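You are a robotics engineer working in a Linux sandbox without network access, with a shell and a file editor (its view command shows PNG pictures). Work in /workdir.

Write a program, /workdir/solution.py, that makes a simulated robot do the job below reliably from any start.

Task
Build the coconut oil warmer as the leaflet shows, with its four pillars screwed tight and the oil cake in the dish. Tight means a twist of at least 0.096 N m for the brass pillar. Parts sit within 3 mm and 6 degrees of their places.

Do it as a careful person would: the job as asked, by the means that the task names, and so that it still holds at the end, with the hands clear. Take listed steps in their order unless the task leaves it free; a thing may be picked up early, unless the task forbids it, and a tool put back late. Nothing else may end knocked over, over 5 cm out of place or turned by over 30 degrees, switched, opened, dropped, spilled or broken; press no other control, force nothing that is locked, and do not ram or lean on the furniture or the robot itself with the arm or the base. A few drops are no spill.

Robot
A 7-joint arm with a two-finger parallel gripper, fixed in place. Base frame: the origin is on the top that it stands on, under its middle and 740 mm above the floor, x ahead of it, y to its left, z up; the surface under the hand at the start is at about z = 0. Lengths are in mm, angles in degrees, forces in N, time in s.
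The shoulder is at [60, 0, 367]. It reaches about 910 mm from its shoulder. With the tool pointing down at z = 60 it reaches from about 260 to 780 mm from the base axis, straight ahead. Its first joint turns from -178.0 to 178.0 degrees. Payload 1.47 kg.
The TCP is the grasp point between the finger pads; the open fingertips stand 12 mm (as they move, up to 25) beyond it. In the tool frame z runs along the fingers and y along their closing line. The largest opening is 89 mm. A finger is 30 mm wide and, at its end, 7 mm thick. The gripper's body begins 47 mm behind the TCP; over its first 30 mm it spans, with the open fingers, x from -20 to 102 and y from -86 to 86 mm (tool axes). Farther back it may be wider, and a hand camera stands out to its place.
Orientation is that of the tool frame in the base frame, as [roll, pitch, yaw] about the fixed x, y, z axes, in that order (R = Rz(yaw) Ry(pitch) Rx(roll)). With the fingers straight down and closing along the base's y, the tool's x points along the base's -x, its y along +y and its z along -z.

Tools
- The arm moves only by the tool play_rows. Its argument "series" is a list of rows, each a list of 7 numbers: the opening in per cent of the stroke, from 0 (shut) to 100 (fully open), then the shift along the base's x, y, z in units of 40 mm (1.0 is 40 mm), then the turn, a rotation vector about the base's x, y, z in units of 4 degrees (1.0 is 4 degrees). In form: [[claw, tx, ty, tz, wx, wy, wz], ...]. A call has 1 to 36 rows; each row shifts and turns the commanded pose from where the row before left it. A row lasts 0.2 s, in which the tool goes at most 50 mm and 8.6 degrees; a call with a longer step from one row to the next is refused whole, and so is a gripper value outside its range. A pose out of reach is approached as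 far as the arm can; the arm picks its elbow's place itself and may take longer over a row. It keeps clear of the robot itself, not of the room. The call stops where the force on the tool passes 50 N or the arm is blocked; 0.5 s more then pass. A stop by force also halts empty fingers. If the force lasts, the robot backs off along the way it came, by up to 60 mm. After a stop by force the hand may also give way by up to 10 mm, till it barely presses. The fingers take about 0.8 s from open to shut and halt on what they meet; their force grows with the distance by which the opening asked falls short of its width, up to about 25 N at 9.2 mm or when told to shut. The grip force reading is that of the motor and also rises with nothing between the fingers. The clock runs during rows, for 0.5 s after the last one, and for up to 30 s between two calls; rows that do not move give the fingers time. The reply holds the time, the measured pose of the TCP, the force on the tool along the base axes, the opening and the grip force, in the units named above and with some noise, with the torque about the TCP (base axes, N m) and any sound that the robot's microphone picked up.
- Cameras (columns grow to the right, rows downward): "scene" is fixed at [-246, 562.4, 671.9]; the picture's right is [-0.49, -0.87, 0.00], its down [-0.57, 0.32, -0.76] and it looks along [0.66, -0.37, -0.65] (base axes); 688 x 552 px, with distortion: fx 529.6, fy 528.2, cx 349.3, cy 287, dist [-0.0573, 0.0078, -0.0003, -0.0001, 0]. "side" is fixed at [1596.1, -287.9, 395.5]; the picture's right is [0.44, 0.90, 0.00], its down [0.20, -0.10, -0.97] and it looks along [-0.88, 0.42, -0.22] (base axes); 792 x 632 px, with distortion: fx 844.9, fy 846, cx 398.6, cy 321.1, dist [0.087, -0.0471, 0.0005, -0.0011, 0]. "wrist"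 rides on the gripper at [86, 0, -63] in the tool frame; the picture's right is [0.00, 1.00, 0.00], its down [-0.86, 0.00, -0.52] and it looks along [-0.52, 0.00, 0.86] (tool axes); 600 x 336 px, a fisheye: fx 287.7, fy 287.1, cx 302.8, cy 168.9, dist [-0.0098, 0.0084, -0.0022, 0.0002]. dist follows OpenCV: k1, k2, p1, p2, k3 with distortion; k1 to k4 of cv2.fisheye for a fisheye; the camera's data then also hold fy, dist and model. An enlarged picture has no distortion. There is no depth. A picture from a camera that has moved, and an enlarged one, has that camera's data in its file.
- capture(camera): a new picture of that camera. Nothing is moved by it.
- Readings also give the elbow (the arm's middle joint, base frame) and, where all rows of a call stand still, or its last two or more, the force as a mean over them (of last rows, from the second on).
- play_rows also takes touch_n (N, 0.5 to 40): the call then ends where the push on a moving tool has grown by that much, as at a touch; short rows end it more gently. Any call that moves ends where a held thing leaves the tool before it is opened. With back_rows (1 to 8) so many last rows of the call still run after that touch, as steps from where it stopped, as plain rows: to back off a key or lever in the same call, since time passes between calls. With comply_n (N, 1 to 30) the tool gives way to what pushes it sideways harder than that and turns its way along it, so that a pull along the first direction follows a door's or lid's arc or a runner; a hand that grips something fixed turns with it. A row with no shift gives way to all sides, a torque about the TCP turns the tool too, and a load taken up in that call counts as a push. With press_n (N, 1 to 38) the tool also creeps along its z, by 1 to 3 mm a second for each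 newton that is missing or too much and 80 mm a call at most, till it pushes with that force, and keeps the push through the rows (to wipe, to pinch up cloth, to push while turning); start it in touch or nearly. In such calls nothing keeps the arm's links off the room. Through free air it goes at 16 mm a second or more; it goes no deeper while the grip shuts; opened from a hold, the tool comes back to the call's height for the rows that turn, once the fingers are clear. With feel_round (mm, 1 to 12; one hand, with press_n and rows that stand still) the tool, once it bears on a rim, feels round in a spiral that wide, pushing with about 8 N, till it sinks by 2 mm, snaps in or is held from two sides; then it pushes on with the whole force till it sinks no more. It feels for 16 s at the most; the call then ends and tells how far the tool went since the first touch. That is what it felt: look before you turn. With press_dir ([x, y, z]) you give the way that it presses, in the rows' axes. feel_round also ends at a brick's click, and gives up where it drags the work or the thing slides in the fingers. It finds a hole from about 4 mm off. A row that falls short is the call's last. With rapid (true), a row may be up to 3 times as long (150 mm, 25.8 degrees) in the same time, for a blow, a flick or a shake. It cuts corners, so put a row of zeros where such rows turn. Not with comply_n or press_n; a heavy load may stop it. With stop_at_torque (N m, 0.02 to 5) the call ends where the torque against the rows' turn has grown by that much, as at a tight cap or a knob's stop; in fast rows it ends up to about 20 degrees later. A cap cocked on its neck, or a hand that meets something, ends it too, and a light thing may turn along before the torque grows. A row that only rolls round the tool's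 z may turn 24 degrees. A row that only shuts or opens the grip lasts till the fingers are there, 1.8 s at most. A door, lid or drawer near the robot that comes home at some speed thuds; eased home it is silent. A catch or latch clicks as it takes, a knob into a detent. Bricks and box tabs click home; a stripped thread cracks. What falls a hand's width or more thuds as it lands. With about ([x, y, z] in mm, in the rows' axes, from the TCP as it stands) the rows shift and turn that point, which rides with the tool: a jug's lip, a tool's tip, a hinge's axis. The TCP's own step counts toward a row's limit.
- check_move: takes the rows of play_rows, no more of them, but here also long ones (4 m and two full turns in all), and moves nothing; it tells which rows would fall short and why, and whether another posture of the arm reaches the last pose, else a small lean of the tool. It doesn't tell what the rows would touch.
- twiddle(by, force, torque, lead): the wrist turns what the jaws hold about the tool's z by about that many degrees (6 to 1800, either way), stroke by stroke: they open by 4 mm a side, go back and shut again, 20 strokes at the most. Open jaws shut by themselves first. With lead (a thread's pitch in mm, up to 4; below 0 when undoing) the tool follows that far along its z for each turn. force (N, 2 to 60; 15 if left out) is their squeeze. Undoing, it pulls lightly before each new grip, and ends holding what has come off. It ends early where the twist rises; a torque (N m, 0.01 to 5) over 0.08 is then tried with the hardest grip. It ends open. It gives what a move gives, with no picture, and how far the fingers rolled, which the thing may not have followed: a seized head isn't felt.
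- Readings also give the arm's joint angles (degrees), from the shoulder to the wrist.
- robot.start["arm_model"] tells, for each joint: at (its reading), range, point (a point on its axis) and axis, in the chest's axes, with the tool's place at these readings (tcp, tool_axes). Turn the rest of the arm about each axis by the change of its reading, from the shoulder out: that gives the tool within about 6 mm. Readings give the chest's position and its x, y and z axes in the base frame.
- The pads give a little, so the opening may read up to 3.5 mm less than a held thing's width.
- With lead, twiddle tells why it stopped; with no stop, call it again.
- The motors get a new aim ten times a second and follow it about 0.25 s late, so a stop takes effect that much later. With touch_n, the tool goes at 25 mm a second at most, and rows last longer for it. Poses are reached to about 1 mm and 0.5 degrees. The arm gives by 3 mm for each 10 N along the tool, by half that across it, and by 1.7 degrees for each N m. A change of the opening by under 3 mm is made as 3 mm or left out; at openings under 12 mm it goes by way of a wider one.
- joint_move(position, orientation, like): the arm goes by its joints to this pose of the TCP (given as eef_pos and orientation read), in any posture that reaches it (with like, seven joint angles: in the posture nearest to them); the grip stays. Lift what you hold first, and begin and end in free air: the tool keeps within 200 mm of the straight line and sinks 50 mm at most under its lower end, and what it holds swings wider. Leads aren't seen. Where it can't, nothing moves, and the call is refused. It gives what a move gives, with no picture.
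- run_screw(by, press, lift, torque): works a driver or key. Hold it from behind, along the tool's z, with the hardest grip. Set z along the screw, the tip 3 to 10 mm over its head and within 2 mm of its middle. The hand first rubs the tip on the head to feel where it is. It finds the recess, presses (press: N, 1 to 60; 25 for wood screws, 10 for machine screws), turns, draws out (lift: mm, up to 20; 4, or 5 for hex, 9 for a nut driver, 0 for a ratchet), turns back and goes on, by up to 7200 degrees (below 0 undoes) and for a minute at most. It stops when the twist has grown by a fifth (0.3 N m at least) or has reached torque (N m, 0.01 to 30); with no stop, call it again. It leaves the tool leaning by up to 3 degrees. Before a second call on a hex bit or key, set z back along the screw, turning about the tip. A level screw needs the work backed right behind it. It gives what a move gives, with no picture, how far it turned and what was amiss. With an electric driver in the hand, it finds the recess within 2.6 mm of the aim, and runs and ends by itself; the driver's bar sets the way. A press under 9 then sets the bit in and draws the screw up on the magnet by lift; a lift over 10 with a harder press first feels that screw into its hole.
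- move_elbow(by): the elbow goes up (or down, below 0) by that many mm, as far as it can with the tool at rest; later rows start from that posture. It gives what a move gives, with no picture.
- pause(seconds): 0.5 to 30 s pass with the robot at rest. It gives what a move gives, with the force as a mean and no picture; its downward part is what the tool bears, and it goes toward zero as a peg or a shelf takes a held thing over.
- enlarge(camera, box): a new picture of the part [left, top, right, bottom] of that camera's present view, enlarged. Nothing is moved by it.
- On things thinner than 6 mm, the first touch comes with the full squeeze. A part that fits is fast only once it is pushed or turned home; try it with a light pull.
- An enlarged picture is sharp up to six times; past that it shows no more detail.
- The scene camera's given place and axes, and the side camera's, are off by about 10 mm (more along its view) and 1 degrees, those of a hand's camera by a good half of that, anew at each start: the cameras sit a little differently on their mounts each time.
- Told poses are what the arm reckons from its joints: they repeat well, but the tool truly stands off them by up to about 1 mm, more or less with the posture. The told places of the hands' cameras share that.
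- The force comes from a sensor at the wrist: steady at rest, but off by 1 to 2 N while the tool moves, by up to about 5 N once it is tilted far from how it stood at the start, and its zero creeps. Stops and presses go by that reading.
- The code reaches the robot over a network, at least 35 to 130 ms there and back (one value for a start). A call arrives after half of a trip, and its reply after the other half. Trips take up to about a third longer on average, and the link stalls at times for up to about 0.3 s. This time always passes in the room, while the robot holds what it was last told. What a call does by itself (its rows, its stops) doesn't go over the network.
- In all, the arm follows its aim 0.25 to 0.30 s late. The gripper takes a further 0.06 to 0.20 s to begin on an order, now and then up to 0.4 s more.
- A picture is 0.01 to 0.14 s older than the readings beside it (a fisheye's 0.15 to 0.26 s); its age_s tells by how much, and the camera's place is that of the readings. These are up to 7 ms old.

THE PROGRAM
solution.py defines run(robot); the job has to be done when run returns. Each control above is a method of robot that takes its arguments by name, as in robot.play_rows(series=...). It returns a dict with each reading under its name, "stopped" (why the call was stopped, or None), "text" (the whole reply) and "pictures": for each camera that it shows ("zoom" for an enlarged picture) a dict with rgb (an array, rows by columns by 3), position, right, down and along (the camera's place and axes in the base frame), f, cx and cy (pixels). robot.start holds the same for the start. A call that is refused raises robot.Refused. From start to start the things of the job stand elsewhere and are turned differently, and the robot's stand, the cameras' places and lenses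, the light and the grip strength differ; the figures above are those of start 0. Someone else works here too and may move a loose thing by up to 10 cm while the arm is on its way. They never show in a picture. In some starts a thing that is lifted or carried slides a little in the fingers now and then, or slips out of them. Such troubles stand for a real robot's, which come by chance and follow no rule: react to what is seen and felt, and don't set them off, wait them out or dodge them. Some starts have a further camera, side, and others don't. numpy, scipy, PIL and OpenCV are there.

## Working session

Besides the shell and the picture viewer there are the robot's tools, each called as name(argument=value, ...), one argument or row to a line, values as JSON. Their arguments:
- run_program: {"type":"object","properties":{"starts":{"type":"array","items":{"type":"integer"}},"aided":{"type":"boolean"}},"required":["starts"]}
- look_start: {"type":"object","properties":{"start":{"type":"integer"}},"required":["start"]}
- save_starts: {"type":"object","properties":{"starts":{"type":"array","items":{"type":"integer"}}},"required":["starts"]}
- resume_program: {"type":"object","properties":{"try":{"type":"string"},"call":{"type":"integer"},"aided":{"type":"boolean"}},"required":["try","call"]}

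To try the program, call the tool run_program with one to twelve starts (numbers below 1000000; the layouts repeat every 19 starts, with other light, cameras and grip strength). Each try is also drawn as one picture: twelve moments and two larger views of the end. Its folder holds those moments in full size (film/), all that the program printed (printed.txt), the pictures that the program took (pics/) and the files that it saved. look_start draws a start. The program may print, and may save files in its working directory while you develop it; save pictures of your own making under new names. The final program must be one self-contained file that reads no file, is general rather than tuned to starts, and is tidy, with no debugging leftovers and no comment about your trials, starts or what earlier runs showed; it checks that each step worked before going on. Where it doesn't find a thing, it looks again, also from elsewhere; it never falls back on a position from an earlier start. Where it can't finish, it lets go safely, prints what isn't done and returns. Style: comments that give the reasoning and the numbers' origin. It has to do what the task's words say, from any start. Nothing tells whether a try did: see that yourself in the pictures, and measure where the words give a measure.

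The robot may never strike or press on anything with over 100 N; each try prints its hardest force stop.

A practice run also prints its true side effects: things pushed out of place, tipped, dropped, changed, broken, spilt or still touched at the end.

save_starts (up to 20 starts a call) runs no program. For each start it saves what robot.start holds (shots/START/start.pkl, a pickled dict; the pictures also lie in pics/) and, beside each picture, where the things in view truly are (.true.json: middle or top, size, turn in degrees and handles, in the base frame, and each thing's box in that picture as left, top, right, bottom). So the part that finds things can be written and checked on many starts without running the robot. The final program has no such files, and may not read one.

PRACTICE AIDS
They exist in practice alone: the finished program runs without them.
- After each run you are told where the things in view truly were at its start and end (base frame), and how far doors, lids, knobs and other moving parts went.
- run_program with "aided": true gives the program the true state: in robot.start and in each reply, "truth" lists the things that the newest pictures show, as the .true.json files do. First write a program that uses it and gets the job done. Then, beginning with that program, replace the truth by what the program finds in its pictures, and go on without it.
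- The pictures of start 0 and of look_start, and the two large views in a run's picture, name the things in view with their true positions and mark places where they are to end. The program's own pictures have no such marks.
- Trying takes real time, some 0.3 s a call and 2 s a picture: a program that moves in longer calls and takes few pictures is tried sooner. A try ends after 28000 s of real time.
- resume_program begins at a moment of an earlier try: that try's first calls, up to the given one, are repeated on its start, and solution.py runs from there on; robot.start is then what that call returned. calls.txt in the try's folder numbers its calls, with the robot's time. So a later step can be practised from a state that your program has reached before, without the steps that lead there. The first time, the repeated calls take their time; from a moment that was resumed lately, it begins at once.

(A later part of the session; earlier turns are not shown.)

```bash
cd /workdir/dev && head -270 p5.py
```

```text
# ------------------------------------------------------------------------------ the job

# How each part is gripped: its width there, and the fingertips' height over its underside.
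# Low parts are held high, so that the fingers stay over the rims that they go into. The
# plate is wider than the hand opens, so one finger goes into its middle hole.
GRIPS = {"pillar": (18, 44), "cup": (43.4, 6.5), "tealight": (36.6, 7), "chimney": (58, 34),
         "plate": (41.6, -3), "dish": (58, 22), "cake": (39.2, 10), "lid": (16, 16.5),
         "dipper": (20, 88), "brush": (16, 96)}
PLATE_GRIP_OFFSET = 38.2        # from the plate's middle to midway between those fingers
HOVER = 80.0            # from so far back along the fingers a part is in mid-picture
STEEPEST = 52.0         # a tool tilted further has its body or camera on the table
LIFT = 45.0             # takes a part out of the 17 mm deep rack, even if it slides on the way
TIGHT = 0.16            # N m: well over the 0.096 asked, to allow for the sensor's error
MISHAPS = 7             # so many troubles in one step mean that it can't be done


class Seat:
    """A part's pose on its host, or on the table if there is none.

    The part sinks by `depth` into its fit. Where the fingers can't follow, it may be let go
    up to `fall` higher. It counts as there within `play`, and the task's 6 degrees.
    """

    def __init__(self, host, local, depth=0, fall=0, play=3):
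        self.host, self.local, self.depth, self.fall, self.play = host, local, depth, fall, play

    @property
    def pose(self):
        return self.local if self.host is None else self.host.pose @ self.local

    def holds(self, part):
        return apart(part.pose, self.pose) < self.play and lean(part.pose) < 6


def grasp_pose(part, yaw, tilt, bite=0.0):
    """The tool pose that grips a part; the tilt is about the closing line, so the pads lie flat."""
    width, tips = GRIPS[part.kind]
    pose = part.pose @ shift(z=tips) @ tool_turn(yaw, tilt)
    # A tilted finger has a low corner. Gripping near it keeps it off the table.
    if part.kind == "plate":
        return pose @ shift(7 * pose[2, 0], PLATE_GRIP_OFFSET, bite - fingertip(width))
    return pose @ shift(np.clip(30 * pose[2, 0], -10, 10), 0, bite - fingertip(width))


def least_lean(part, grasp):
    """How far a part gripped so, in its own frame, still leans when the tool is as flat as can be."""
    camera_low = grasp[2, 0] < 0 and GRIPS[part.kind][1] < 30
    return 180 - lean(grasp) - (31 if camera_low else STEEPEST - 5)


def awkwardness(pose):
    """A cost for tilting the tool, above all sideways, and for turning the last joint far."""
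    if 180 - lean(pose) > STEEPEST:
        return np.inf
    _, _, _, yaw, tilt, roll = polar(pose)
    return abs(tilt) * (1 + abs(np.sin(np.radians(yaw)))) + tilt ** 2 / 60 + 2 * abs(roll) + abs(yaw) / 40


class Job:
    def __init__(self, robot):
        self.robot, self.arm = robot, Arm(robot)
        self.world = World(self.arm.hand)
        self.scout = Scout(robot, self.arm, self.world)
        self.slate = self.world["slate"]
        self.balks = []         # tool poses at which something went wrong

    def cheapest(self, trials, weigh):
        """Of (cost, choice), the cheapest that has room and that the arm says it can reach.

        `weigh` turns a choice into its further cost, its tool poses and its outcome, or None.
        What went wrong once may do so again, so another turn of the tool is then preferred.
        """
        queue = sorted((cost, n, choice, None) for n, (cost, choice) in enumerate(trials) if cost < np.inf)
        while queue:
            cost, n, choice, poses = heapq.heappop(queue)
            if poses is None:
                weighed = weigh(*choice)
                if weighed:
                    further, poses, outcome = weighed
                    further += 60 * sum(any(alike(pose, balk, 10, 25) for pose in poses) for balk in self.balks)
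                    heapq.heappush(queue, (cost + further, n, outcome, poses))
                continue
            way = np.linspace(polar(self.arm.aim), polar(poses[0]), 6)
            if self.arm.reaches([from_polar(450, *step[1:]) for step in way] + poses):
                return choice
        return None

    # ---- taking a part

    def way_out(self, part, grasp, balls):
        """The shift that frees a gripped part: straight out, or from under an overhang aslant."""
        ways = [part.pose[:3, 2]]
        if part.on is None and self.world.gap(part) > -4:
            ways = [UP] + [0.9 * toward(angle) + 0.45 * UP for angle in range(0, 360, 30)]
            # The part needs less room than the hand, since it may start in touch with something.
            balls = np.vstack([balls, part.balls(inverse(grasp) @ part.pose, -4)])
        most, best = 0, None
        for way in ways:
            poses = [shift(*share * LIFT * way) @ grasp for share in np.linspace(0.2, 1, 6)]
            gaps = self.world.room(poses, balls, but=[part, self.world["rest"]])[0]
            if gaps.min() > 2.5 and gaps[-1] > most and self.world.arm_fits(poses[-1:]):
                most, best = gaps[-1], shift(*LIFT * way)
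                if most > 15 or (way is UP and most > gaps[0] - 1):
                    break
        return best

    def choose_grasp(self, part):
        """The tool's pose in the part's frame, its opening and its way out; None if there is no room.

        Tool and grip are as upright as reach and room allow. A part on its side is thus
        taken aslant, so that the tool can stand it up by tilting as far the other way.
        """
        width, world = GRIPS[part.kind][0], self.world
        # Grips to try, the best first: how far up the part, and how much deeper along the fingers.
        ups = (0, 12, 24, -24) if part.kind == "pillar" else (0,)
        bites = (8, 5.5, 3, 0) if lean(part.pose) > 20 else (0, -2.5, -5)

        def weigh(yaw, tilt, up):
            for bite, gap in itertools.product(bites, (8, 4)):
                grasp = shift(*up * part.pose[:3, 2]) @ grasp_pose(part, yaw, tilt, bite)
                poses = [grasp @ shift(z=-back) for back in (HOVER, 45, 25, 10, 0)]
                if not world.arm_fits(poses[::4]):
                    return None
                balls = hand_balls(width + 2 * gap)
                gaps, floor = (np.min(room) for room in world.room(poses, balls, but=[part, world["rest"]]))
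                own = clearance([part], carry(grasp, balls[:, :3])) - balls[:, 3]
                if gaps > 2.5 and floor > 1.5 and own.min() > -1:
                    out = self.way_out(part, grasp, balls)
                    if out is not None:
                        # Half of the rest's strips aren't there, so at a pinch they are risked.
                        gaps = world.room(poses, balls, but=[part])[0].min()
                        cost = 2 * max(0, 12 - gaps) + 300 * (gaps < 2.5) + 8 - gap + 20 * bites.index(bite)
                        return cost, poses + [out @ grasp], (inverse(part.pose) @ grasp, width + 2 * gap, out)
            return None

        yaws = np.arange(0.0, 360, 10 if part.round else 90)
        if part.round and lean(part.pose) < 1:      # one of them is to lie in the arm's plane
            yaws += polar(part.pose)[1] - heading(part.pose[:, 0])
        trials = []
        for yaw, tilt in itertools.product(yaws, range(-140, 141, 5)):
            left = least_lean(part, tool_turn(yaw, tilt))
            cost = awkwardness(grasp_pose(part, yaw, tilt)) + tilt ** 2 / 60
            cost += 40 * (left > 0) + 200 * (left > part.safe_lean)     # for each further grip that it takes
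            trials += [(cost + 2 * abs(up), (yaw, tilt, up)) for up in ups]
        return self.cheapest(trials, weigh)

    def approach(self, part, grasp, opening):
        """Hovers before a tool pose in a part's frame, and looks. False if the part lies otherwise."""
        scout, rack, expected = self.scout, self.world["rack"], part.pose @ grasp
        scout.travel(expected @ shift(z=-HOVER), opening)
        if part.on is not rack:
            seen = scout.sight(part)
        elif scout.sight(rack):
            seen = scout.sight(part, 0.8, sway=13)      # as far as the rack's holes let it lean
        else:
            rack.lose()
            return False
        if not seen:
            part.likely.append(part.pose)
            part.lose()
        return seen and alike(part.pose @ grasp, expected, 7, 15)

    def reach_for(self, grasp):
        """Goes the last stretch along the fingers, ready to stop at a touch."""
        arm = self.arm
        arm.go([grasp @ shift(z=-HOVER)])
        if not arm.follow([grasp], 5.0, touch_n=6):
            arm.settle(grasp, np.zeros((1, 3)))
        elif apart(arm.pose, grasp) < 4:
            arm.go([arm.pose @ shift(z=-1)])
        else:
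            raise Trouble("the fingers met something on their way down")

    def drag(self, touch, move, force):
        """Sets the shut fingertips on a part's top, which they meet at `touch`, and moves them along."""
        arm = self.arm
        arm.go([shift(z=HOVER) @ touch])
        arm.go([shift(z=20) @ touch], 15.0)
        if not arm.follow([shift(z=4) @ touch], 3.0, touch_n=4):
            arm.settle(shift(z=4) @ touch, np.zeros((1, 3)))
            arm.follow([shift(z=-3) @ touch], 0.6, touch_n=2)
        if abs(arm.pose[2, 3] - touch[2, 3]) > 2:
            raise Trouble("the fingertips didn't come down on the part")
        # They press with 1 N or so by now, and the arm gives by 0.3 mm for each further newton.
        pressed = shift(z=-0.3 * (force - 1)) @ arm.pose
        arm.go([pressed, shift(*move) @ pressed], 1.0)
        self.withdraw()

    def drag_clear(self, part):
        """Rolls or slides a part on its side, which the fingers can't get round, toward the open."""
        world, axis, skin = self.world, part.pose[:3, 2], carry(part.pose, part.skin())

        def weigh(angle, lead, along, yaw):
            # Rolling, it goes half as far as the fingertips, and has to stay under their 30 mm.
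            way, rolls = toward(heading(axis) + angle), angle % 180 > 0
            gain = (lead + 12 if rolls else 40) * way
            place = part.middle() + along * axis - lead * way + (part.solids[0].radius + fingertip(0)) * UP
            touch, move = shift(*place) @ tool_turn(heading(way) + yaw), gain * (1 + rolls)
            poses = [shift(*offset) @ touch for offset in (HOVER * UP, 30 * UP, 0 * UP, move)]
            if (world.arm_fits(poses) and min(world.gap(part, gain / 2), world.gap(part, gain)) > -1.5
                    and world.room(poses, hand_balls(0), but=[part])[0].min() > 1.5):
                crowding = 60 - clearance(world.known(but=part), skin + gain).mean()
                return 5 * crowding + awkwardness(touch), poses, (inverse(part.pose) @ touch, move, gain)
            return None

        trials = itertools.product(range(0, 360, 90), (4, 0, -4, -8), (0, 20, -20), (0, 180))
        choice = lying(part.pose) and self.cheapest([(abs(trial[2]) / 4, trial) for trial in trials], weigh)
        if not choice:
            part.lose()         # so that it is looked at anew
            raise Trouble(f"the hand has no way to the {part.kind}")
        touch, move, gain = choice
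        if self.approach(part, touch, 0):
            self.drag(part.pose @ touch, move, 6)
            part.put(shift(*gain) @ part.pose)
            if not self.scout.sight(part):
                part.lose()

    def pick(self, part):
        """Takes a part, unless it turns out not to be where it was thought."""
        arm, (width, tips) = self.arm, GRIPS[part.kind]
        choice = self.choose_grasp(part)
        if choice is None:
            # A pillar that has fallen among the others comes free once these are taken.
            for twin in self.world.things:
                racked = twin.kind == part.kind and twin is not part and twin.on is self.world["rack"]
                if racked and apart(twin.pose, part.pose) < 180 and self.choose_grasp(twin):
                    return part.trade(twin)
            return self.drag_clear(part)
        grasp, opening, out = choice
        if not self.approach(part, grasp, opening):
            return
        self.reach_for(part.pose @ grasp)
        arm.grip(0)
        arm.rest()
        if not self.feels(part) or arm.opening > width + 5:
            raise Trouble(f"the fingers closed to {arm.opening} mm on the {part.kind}")
        part.likely = [part.pose]
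        # The fingers have centred the part between them.
        centre = 0 if part.round else PLATE_GRIP_OFFSET + (width - arm.opening) / 2
        local = inverse(arm.pose) @ part.pose
        part.on, part.local = arm.hand, shift(y=-centre - carry(local, np.array([0, 0, tips]))[1]) @ local
        arm.go([out @ arm.aim], 6.0)
        arm.rest()
        self.check_hold(part)

    def feels(self, part):
        """Whether the shut fingers are still held apart by the part; the pads give by 3.5 mm."""
        return self.arm.opening > GRIPS[part.kind][0] - 6

    def check_hold(self, part):
        """Sees how a part lies in the fingers, where it may have slid or swung."""
        if not self.feels(part):
            raise Trouble(f"the {part.kind} has slipped out")
        view, before = self.arm.close_up(part, 10), part.local
        pivot = self.arm.pose @ shift(z=fingertip(self.arm.opening) - 8)
        trials = [(SURE, before)]
        for reach in ([4, 1, 4, 1.5, 4], [12, 1, 12, 1.5, 20]):
            part.local = before
            trials.append((self.world.fit([view], part, [*reach, 2 * (not part.round)], pivot), part.local))
            if trials[-1][0] > 0.8:
                break
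        part.local = max(trials, key=lambda trial: trial[0])[1]

    # ---- seating a part

    def hand_at(self, part, seat, spin, fall):
        return shift(z=fall) @ seat.pose @ turn(z=spin) @ inverse(part.local)
```

```bash
cd /workdir/dev && tail -n +271 p5.py; cat tail.py; cat drop2.py
```

```text
    def choose_seating(self, part, seat):
        """The part's turn about its axis and its fall, with which the hand has room at a seat."""
        world, shut, opened = self.world, hand_balls(self.arm.opening), hand_balls(self.arm.opening + 9)

        def weigh(spin):
            for fall in range(seat.fall + 1):
                goal = self.hand_at(part, seat, spin, fall)
                poses = [shift(z=up) @ goal for up in (HOVER, 45, 25, 10, 0)]
                poses += [goal @ shift(z=-back) for back in (25, HOVER)]
                if not world.arm_fits(poses[::2]):
                    return None
                gaps, floor = world.room(poses, np.vstack([shut, opened]))
                if min(gaps.min(), floor.min()) > 0.7:
                    return 3 * fall + 2 * max(0, 12 - gaps[:4].min()), poses, (spin, fall)
            return None

        spins = range(0, 360, 10 if part.round else 90)
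        return self.cheapest([(awkwardness(self.hand_at(part, seat, spin, 0)), [spin]) for spin in spins], weigh)

    def lower(self, part, seat, spin, fall):
        """Lowers a part into its seat by touch. False if it meets something higher, or nothing."""
        arm = self.arm
        goal = self.hand_at(part, seat, spin, fall)
        feet = [(0, 0, 0)] if part.round else [(*corner, 0) for corner in CORNERS]
        above = max(seat.depth - fall, 0) + 3
        arm.go([shift(z=arm.pose[2, 3] - goal[2, 3]) @ goal])
        arm.go([shift(z=above + 12) @ goal], 15.0)
        if arm.follow([shift(z=above) @ goal], 3.0, touch_n=5):
            return False
        arm.settle(shift(z=above) @ goal, carry(part.local, np.array(feet, float)))
        if not arm.follow([shift(z=-4.0 * (fall == 0)) @ goal], 1.5, touch_n=4) and not fall:
            return False
        # What is well inside a deep socket can only sink further once it is let go.
        slack = 8 if seat.depth > 20 and not fall else 2.5
        if arm.pose[2, 3] - goal[2, 3] > slack and self.feels(part) and not fall:
            arm.act("play_rows", series=[[arm.claw, 0, 0, 0, 0, 0, 0]] * 5,
                    press_n=8, feel_round=3, press_dir=[0, 0, -1])
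        return arm.pose[2, 3] - goal[2, 3] < slack and self.feels(part)

    def withdraw(self):
        self.arm.go([self.arm.pose @ shift(z=-25)], 6.0)
        self.arm.go([self.arm.aim @ shift(z=25 - HOVER)], 20.0)
        self.arm.rest()

    def place(self, part, seat):
        """Brings the held part to a seat. False if its grip doesn't suit that."""
        arm, scout = self.arm, self.scout
        choice = self.choose_seating(part, seat)
        if choice is None:
            return False
        spin, fall = choice
        expected = self.hand_at(part, seat, spin, fall)
        scout.travel(shift(z=HOVER) @ expected)
        self.check_hold(part)
        if seat.host and not scout.sight(self.slate):
            self.slate.lose()
            return True
        if seat.host not in (None, self.slate):
            scout.sight(seat.host, 1.5)
        # After a slide in the fingers, the room round the hand has to be judged anew.
        if not alike(self.hand_at(part, seat, spin, fall), expected, 3, 3):
            return True
        if seat.host is None:
            self.lower_here()
        elif not self.lower(part, seat, spin, fall):
            raise Trouble(f"the {part.kind} won't go down into its place")
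        part.put(seat.pose @ turn(z=spin), seat.host)
        arm.grip(arm.opening + 9)
        self.withdraw()
        return True

    def put_down(self, part):
        """Sets a part on the table where it can be gripped better.

        It goes on its foot, or nearly so, or else on its side: best with its top toward the arm.
        """
        spots = [shift(*spot) @ turn(z=polar(shift(*spot))[1]) for spot in self.world.free_spots()]
        attitudes = [(0, 0)] + [(share * part.safe_lean, yaw) for share in (0.5, 1) for yaw in (0, 180)]
        attitudes += [(90, yaw) for yaw in (180, 160, -160, 0, 90, -90) if part.round]
        for (angle, yaw), spot in itertools.product(attitudes, spots):
            def leaning(angle):
                aside, up = np.sin(np.radians(angle)) * np.array([-part.height / 2, part.radius])
                return spot @ turn(z=yaw) @ shift(aside, 0, up) @ turn(y=angle)

            seat, rest = Seat(None, leaning(angle), fall=int(5 + angle / 6)), leaning(90 * (angle == 90))
            regrip = self.choose_seating(part, seat) and self.choose_grasp(Thing(part.kind, rest))
            if regrip and least_lean(part, regrip[0]) < part.safe_lean and self.place(part, seat):
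                if part is not self.world.held:
                    part.likely, part.fallen = [rest], True
                    part.lose()         # it is still to be seen how it has settled
                return
        raise Trouble(f"there is no way to put the {part.kind} down")

    def confirm(self, part, seat):
        """Whether a look shows the part in its seat. What isn't seen there counts as lost."""
        scout = self.scout
        if apart(self.arm.pose, seat.pose) > 250:
            scout.stand_back(seat.pose[:3, 3])
        # A part that was found in its seat after a fall is taken to sit flat there.
        part.put(seat.pose @ turn(z=heading(part.pose[:, 0]) - heading(seat.pose[:, 0])), seat.host)
        if not scout.sight(self.slate):
            self.slate.lose()
        # The slender parts lean as far as their fit allows.
        elif not (scout.sight(part, 0.8, sway=4) if part.height > 80 else scout.sight(part, seat.play)):
            part.lose()
        return part.pose is not None and seat.holds(part)

    def stand_over(self, place, opening):
        """Hovers with the tool upright over a place on the slate. Returns its turn there."""
        def weigh(attitude):
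            poses = [shift(*place + [0, 0, up]) @ attitude for up in (HOVER, 0)]
            return (0, poses, attitude) if self.world.arm_fits(poses) else None

        attitudes = [tool_turn(yaw) for yaw in range(0, 360, 10)]
        attitude = self.cheapest([(awkwardness(shift(*place) @ a), [a]) for a in attitudes], weigh)
        if attitude is None:
            raise Trouble("the hand can't stand upright over the slate")
        self.scout.travel(shift(*place + [0, 0, HOVER]) @ attitude, opening)
        if not self.scout.sight(self.slate):
            self.slate.lose()
            raise Trouble("the slate has been moved")
        return attitude

    def screw_down(self, pillar, seat):
        """Grips a pillar that stands on its stud, and turns it till it is tight."""
        arm = self.arm
        pillar.put(seat.pose, self.slate)
        # It is gripped high, so that the turning knuckles pass over its neighbours.
        attitude = self.stand_over(grasp_pose(pillar, 0, 0, -12)[:3, 3], GRIPS["pillar"][0] + 16)
        self.reach_for(shift(*grasp_pose(pillar, 0, 0, -12)[:3, 3]) @ attitude)
        # The thread takes four turns, and one call makes three.
        for _ in range(4):
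            reply = arm.act("twiddle", by=1800, force=15, torque=TIGHT, lead=1)
            arm.claw = 100 * arm.opening / OPEN
            if "rose to the torque" in reply["text"]:
                seat.local = shift(*seat.local[:2, 3], SLATE_TOP)
                pillar.put(seat.pose, self.slate)
                return self.withdraw()
        raise Trouble("a pillar doesn't get tight")

    def centre_cake(self, cake, seat):
        """The cake may land up to 5 mm off the dish's middle. Shut fingertips slide it there."""
        top = (18 + fingertip(0)) * UP
        attitude = self.stand_over(cake.pose[:3, 3] + top, 0)
        self.drag(shift(*cake.pose[:3, 3] + top) @ attitude, seat.pose[:2, 3] - cake.pose[:2, 3], 2.7)
        cake.put(seat.pose, seat.host)

    # ---- the steps

    def advance(self, part, seat):
        """Does what comes next for a part. True once it is seen where it belongs."""
        self.scout.search([thing for thing in self.world.things if thing.kind != "rest"])
        if part is self.world.held:
            part.likely[1:] = [seat.pose]
            if not self.place(part, seat):
                self.put_down(part)
        elif not seat.holds(part):
            self.pick(part)
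        elif not self.confirm(part, seat):
            return False
        elif part.kind == "pillar" and seat.local[2, 3] > SLATE_TOP:
            self.screw_down(part, seat)
        elif part.kind == "cake" and apart(part.pose, seat.pose) > 1.8:
            self.centre_cake(part, seat)
        else:
            return True
        return False

    def lower_here(self):
        """Goes straight down till what is in the fingers touches something."""
        self.arm.follow([shift(z=-self.arm.pose[2, 3]) @ self.arm.pose], 5.0, touch_n=4)

    def recover(self):
        """Backs off after a trouble, and takes note of what is no longer where it was."""
        arm, scout, part = self.arm, self.scout, self.world.held
        arm.act("pause", seconds=1)
        self.balks.append(arm.pose)
        if part and self.feels(part):
            arm.follow([shift(z=25) @ arm.pose], 6.0, touch_n=8)
            return
        if part and arm.opening > 3:        # it hangs by its very end
            self.lower_here()
        if part:
            part.lose()
        if arm.opening > 3 and arm.reading["gripper_force"] > 1:
            arm.grip(arm.opening + 9)
        if arm.pose[2, 3] < 250:
            arm.follow([arm.pose @ shift(z=-HOVER)], 8.0)
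            # What the empty hand met may not be where it was thought.
            place = arm.pose[:3, 3] * [1, 1, 0]
            if not part and scout.calibrated and scout.stand_back(place):
                scout.review(place, 200, LOOKS)

    def persist(self, action):
        """Repeats an action till it says that it is done, and recovers from its troubles."""
        mishaps = 0
        for _ in range(5 * MISHAPS):
            try:
                if action():
                    return
            except (Trouble, self.robot.Refused):
                mishaps += 1
                if mishaps == MISHAPS:
                    raise
                self.recover()
        raise Trouble("it keeps coming out wrong")

    def prepare(self):
        if not self.scout.calibrated:
            self.scout.unfold()
            self.scout.calibrate()
        self.scout.survey()
        self.scout.search(self.world.loose)
        return True

    def steps(self):
        """The leaflet's steps in their order, each as a part and its seat."""
        world, slate = self.world, self.slate
        pillars = [thing for thing in world.things if thing.kind == "pillar"]
        steps = [(pillar, Seat(slate, shift(*stud, 24), 6)) for pillar, stud in zip(pillars, STUDS)]
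        steps += [(world["cup"], Seat(slate, shift(*RING, SLATE_TOP), 4, fall=1)),
                  (world["tealight"], Seat(world["cup"], shift(z=6), 8, fall=8)),
                  (world["chimney"], Seat(slate, shift(*RING, SLATE_TOP), 14)),
                  (world["plate"], Seat(slate, shift(*RING, SLATE_TOP + 78), 11)),
                  (world["dish"], Seat(world["plate"], shift(z=-2), 10)),
                  (world["cake"], Seat(world["dish"], shift(z=14), 28, fall=30, play=7)),
                  (world["lid"], Seat(world["dish"], shift(z=37), 5))]
        return steps + [(world[kind], Seat(slate, shift(*at, SLATE_TOP), 26)) for kind, at in SOCKETS.items()]

    def let_go(self):
        """Sets down what is in the hand: on a bare spot, or else right where it is."""
        arm, world = self.arm, self.world
        with contextlib.suppress(Trouble, self.robot.Refused):
            self.recover()
            if world.held:
                self.put_down(world.held)
        if world.held:
            self.lower_here()
            arm.grip(arm.opening + 9)
            arm.follow([arm.pose @ shift(z=-HOVER)], 8.0)

    def build(self):
        left = self.steps()
        # At the end the parts that lie on top are checked once more, from well clear of them.
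        on_top = left[-3:]
        try:
            self.persist(self.prepare)
            while left:
                self.persist(lambda: self.advance(*left[0]))
                left.pop(0)
            left = on_top
            self.scout.stand_back(self.slate.pose[:3, 3])
            while left:
                self.persist(lambda: self.advance(*left[0]))
                left.pop(0)
        except (Trouble, self.robot.Refused) as trouble:
            self.let_go()
            print(f"Stopped, because {trouble}. Not done:", ", ".join(part.kind for part, _ in left))


def run(robot):
    Job(robot).build()


# ======== practice only
import pickle, traceback, time
np.set_printoptions(legacy='1.25',precision=2,suppress=True,linewidth=200)
_LOG=open('log.txt','w'); _D=[]; _J=[None]; _N=[0]; _E=[0,999,0,0]
def log(*a):
    print(f"{_J[0].arm.reading['t']:6.1f}" if _J[0] else '',*a,file=_LOG,flush=True)
class Spy:
    def __init__(s,r): s.r=r; s.start=r.start; s.Refused=r.Refused
    def __getattr__(s,n):
        def f(**k):
            r=getattr(s.r,n)(**k); _N[0]+=1
            if 'elbow' in r and _J[0] and _J[0].scout.calibrated:
                e=np.array(r['elbow'])-SHOULDER; off=e@toward(heading(r['eef_pos']-SHOULDER)+90); L=_J[0].world['leaflet'].pose; _E[0]=max(_E[0],abs(off)); _E[2]+=n=='move_elbow'; _E[3]=max(_E[3],abs(r['joint angles'][4]))
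                if L is not None: _E[1]=min(_E[1],290-(e+SHOULDER-L[:3,3])@toward(heading(L[:,0])+90))
                if abs(off)>80 or abs(r['joint angles'][4])>45: log(f'   #{_N[0]} ELBOW',n,round(off),np.round(r['joint angles']),np.round(r['eef_pos']))
            if n in('twiddle',) or r.get('stopped') or (n=='check_move' and 'every row is in reach' not in r['text']) or 'sound' in r['text'] or 'feel_round' in k:
                log(f'   #{_N[0]}',n,{a:b for a,b in k.items() if a!='series'},' | '.join(l for l in r['text'].split('\n') if not l.startswith(('chest','elbow','t:','gripper_f','joint','orientation','mean f','torque'))).replace('the force on the tool changed by as much as was asked','TOUCH').replace("; the commanded pose now lies on the row's line, as far along as the tool got",'')[:520])
            return r
        return f
_match=match
def _reg(view):
    if not hasattr(view,'id'): view.id=_N[0]+1000*sum(d['id']%1000==_N[0]%1000 for d in _D); _D.append(dict(id=view.id,pic={**view.picture,'rgb':cv2.imencode('.jpg',view.picture['rgb'],[1,95,cv2.IMWRITE_JPEG_SAMPLING_FACTOR,cv2.IMWRITE_JPEG_SAMPLING_FACTOR_444])[1]},mount=view.mount,balls=view.balls,fits=[],hand=_J[0].arm.pose,width=_J[0].arm.opening))
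    return view.id
_X=[]; _rp=resting_poses
def resting_poses(views,wides,part,others,place,reach):
    _X.append(dict(views=[_reg(v) for v in views],wides=[_reg(v) for v in wides],kind=part.kind,likely=list(part.likely),others=[(r.kind,r.pose) for r in others],place=place,t=_J[0].arm.reading['t'])); pickle.dump(_X,open('exam.pkl','wb'))
    return _rp(views,wides,part,others,place,reach)
def match(views,thing,riders,others,reach,pivot=None):
    p0=thing.pose; s=_match(views,thing,riders,others,reach,pivot); p1=thing.pose; view=views[0]
    if len(views)>1 or list(reach[:3])==[1,1,0]: return s
    F=p0 if pivot is None else pivot; F=np.eye(4) if pivot is None else F
    _reg(view)
    held=thing.on is _J[0].arm.hand
    [d for d in _D if d['id']==view.id][0]['fits'].append(dict(kind=thing.kind,p0=p0,p1=p1,s=s,held=held,reach=list(reach),pivot=pivot,riders=[(r.kind,r.pose) for r in riders],others=[(r.kind,r.pose) for r in others]))
    if reach[0] not in (24,) and not (reach[2]==14) and (thing.on or thing.last_seen is None or s>.55): log(f"   #{view.id} fit {thing.kind}{' HELD' if held else ''} {s:.2f} d",(p1[:3,3]-p0[:3,3])@F[:3,:3],'rot',turn_between(p0,p1)@F[:3,:3],'at',p1[:3,3].round(1),f'lean {lean(p1):.0f}' if lean(p1)>5 else '')
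    return s
def _wrap(cls,name,after=None):
    f=getattr(cls,name)
    def g(self,*a,**k):
        t=time.time()
        try: r=f(self,*a,**k)
        except Trouble as e:
            if not hasattr(e,'seen'): e.seen=1; log(f'#{_N[0]}',name,'TROUBLE',str(e)[:90]); print(round(_J[0].arm.reading['t']),name,*[x.kind for x in a if isinstance(x,Thing)],str(e).replace('a move was stopped: stopped in row','')[:40])
            raise
        o=after(self,*a,r)
        if o is not None: log(f'#{_N[0]}',name,*[x.kind for x in a if isinstance(x,Thing)],o,f'({time.time()-t:.0f}s)')
        return r
    setattr(cls,name,g)
_st=lambda s,*a:f"{polar(s.arm.pose).round(0)} w{s.arm.opening} g{s.arm.reading['gripper_force']} e{(s.arm.reading['elbow']-SHOULDER)@toward(polar(s.arm.pose)[1]+90):.0f}"
_wrap(Job,'choose_grasp',lambda s,p,r:f"{polar(p.pose@r[0]).round()} open {r[1]} theta {180-lean(r[0]):.0f} out {r[2][:3,3].round()}" if r else 'NONE')
_wrap(Job,'choose_seating',lambda s,p,seat,r:f"{polar(s.hand_at(p,seat,*r)).round()} fall {r[1]} {'' if seat.host else 'RELAY'}" if r else 'NONE' if seat.host else None)
_wrap(Scout,'examine',lambda s,p,place,r:f"X{len(_X)-1} {place[:2].round()} "+' '.join(f"{a:.2f}:{carry(P,np.array([0,0,p.height/2])).round()}L{lean(P):.0f}" for a,P in sorted(r,key=lambda f:-f[0])[:3]))
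for n in 'pick drag recover screw_down centre_cake let_go'.split(): _wrap(Job,n,_st)
_S={}
def _done(s,p,seat,r):
    if not r: return None
    _K[0]+=1; _dump(s,p.kind)
    return f"DONE off {(p.pose[:3,3]-seat.pose[:3,3])}"
_K=[0]
def _dump(s,kind):
    W=s.world; ix=lambda t:None if t is None else -1 if t is W.hand else W.things.index(t)
    st={k:v for k,v in s.robot.start.items() if k!='pictures'}; st['pictures']={k:{a:b for a,b in v.items() if a!='rgb'} for k,v in s.robot.start['pictures'].items()}
    _S[len(_S)]=dict(call=_N[0],kind=kind,done=_K[0],things=[(ix(t.on),t.local,t.likely) for t in W.things],table=W.table,mount=s.arm.mount,start=st); pickle.dump(_S,open('states.pkl','wb'))
_wrap(Job,'advance',_done)
_wrap(Job,'lower',lambda s,part,seat,spin,fall,r:f"{r} off {part.pose[:3,3]-seat.pose[:3,3]} lean {lean(part.pose):.1f} F {s.arm.reading['wrist_force']}")
_wrap(Scout,'calibrate',lambda s,r:f"{s.arm.mount[:3,3]} {turn_between(np.eye(4),s.arm.mount)}")
_wrap(Scout,'try_travel',lambda s,*a:None if a[-1] else f'NO WAY {polar(s.arm.aim).round()} {polar(a[0]).round()}')
_wrap(Scout,'spot_fallen',lambda s,v,p,t,r:'not found' if p.pose is None else f'FOUND {p.middle()} lean {lean(p.pose):.0f}')
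_wrap(Job,'prepare',lambda s,r:{t.kind:(*t.pose[:2,3].round().astype(int).tolist(),round(heading(t.pose[:,0]))) for t in s.world.things[:10] if t.pose is not None})
_init=Job.__init__
def _i(self,robot): _init(self,robot); _J[0]=self
Job.__init__=_i
_run=run
def run(robot):
    t=time.time()
    try: _run(Spy(robot))
    except Exception as e:
        print('END',repr(e)[:200]); log('END',repr(e),[f'{f.name}:{f.lineno}' for f in traceback.extract_tb(e.__traceback__) if f.name not in 'gf'])
        robot.capture(camera='wrist'); robot.capture(camera='scene')
    finally:
        pickle.dump(_D,open('fits.pkl','wb')); print('sim',_J[0].arm.reading['t'],'real',round(time.time()-t),'elbow',np.round(_E),'MB',__import__('resource').getrusage(0).ru_maxrss//1000)

# ---- random deliberate drops, to practise the recovery
KINDS=__KINDS__; RATE=__RATE__
_R=[None]; _dropped=set(); _T=[None]
_ga=Spy.__getattr__
def _truth(r,kind=None):
    return [(t.get('name'),t.get('middle') or t.get('top'),t.get('size')) for t in r.get('truth',[])]
_rows0=Arm._rows; _follow=Arm.follow; _act=Arm.act
def _follow2(s,path,step=40.0,**g):
    s._step=step
    try: return _follow(s,path,step,**g)
    finally: s._step=None
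Arm.follow=_follow2
def _act2(s,control,**k):
    j=_J[0]; p=j.world.held; step=getattr(s,'_step',None)
    if _R[0] is None: _R[0]=np.random.default_rng(int(abs(j.robot.start['pictures']['scene']['position'][0])*1000)+__SEED__)
    if control=='play_rows' and p is not None and id(p) not in _dropped and p.kind in KINDS and step in RATE and 'touch_n' not in k:
        rows=k['series']; hit=np.flatnonzero(_R[0].random(len(rows))<RATE[step])
        if len(hit) and not (step==6.0 and hit[0]<3):
            n=int(hit[0]); _dropped.add(id(p)); c=min(100,100*(s.opening+12)/OPEN)
            rows=(rows[:n]+[[c,*r[1:]] for r in rows[n:n+4]]+[[c,0,0,0,0,0,0]]*3)[:36]
            _act(s,'play_rows',series=rows); at=p.pose[:3,3].round(); _act(s,'pause',seconds=1); _act(s,'play_rows',series=[[c,0,0,.5,0,0,0]]*2); _act(s,'play_rows',series=[[0,0,0,0,0,0,0]])
            log('DROP',p.kind,step,at,s.opening); _dump(j,p.kind); _T[0]=s.reading['t']
            return dict(stopped='the held thing left the tool')
    return _act(s,control,**k)
Arm.act=_act2
def _build(s):
    s.persist(s.prepare)
    for part,seat in s.steps():
        try:
            _T[0]=None; s.persist(lambda:s.advance(part,seat))
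            if _T[0]: _O.append(f"{part.kind}:{s.arm.reading['t']-_T[0]:.0f}")
        except (Trouble,s.robot.Refused) as e:
            log('FAIL',part.kind,e); _O.append(f'FAIL {part.kind} {e}'[:70]); s.robot.capture(camera='scene'); s.let_go(); s.robot.capture(camera='wrist')
            if s.world.held: s.world.held.lose()
            if part.pose is None: s.world.things.remove(part); s.world.loose[:]=[t for t in s.world.loose if t is not part]
            if part.kind in('cup','plate','dish') or sum('FAIL' in o for o in _O)>1: break
    _print(*_O)
_O=[]; Job.build=_build
_print=print
def print(*a,**k):
    if 'file' in k or a[0] in('END','sim'): _print(*a,**k)
```

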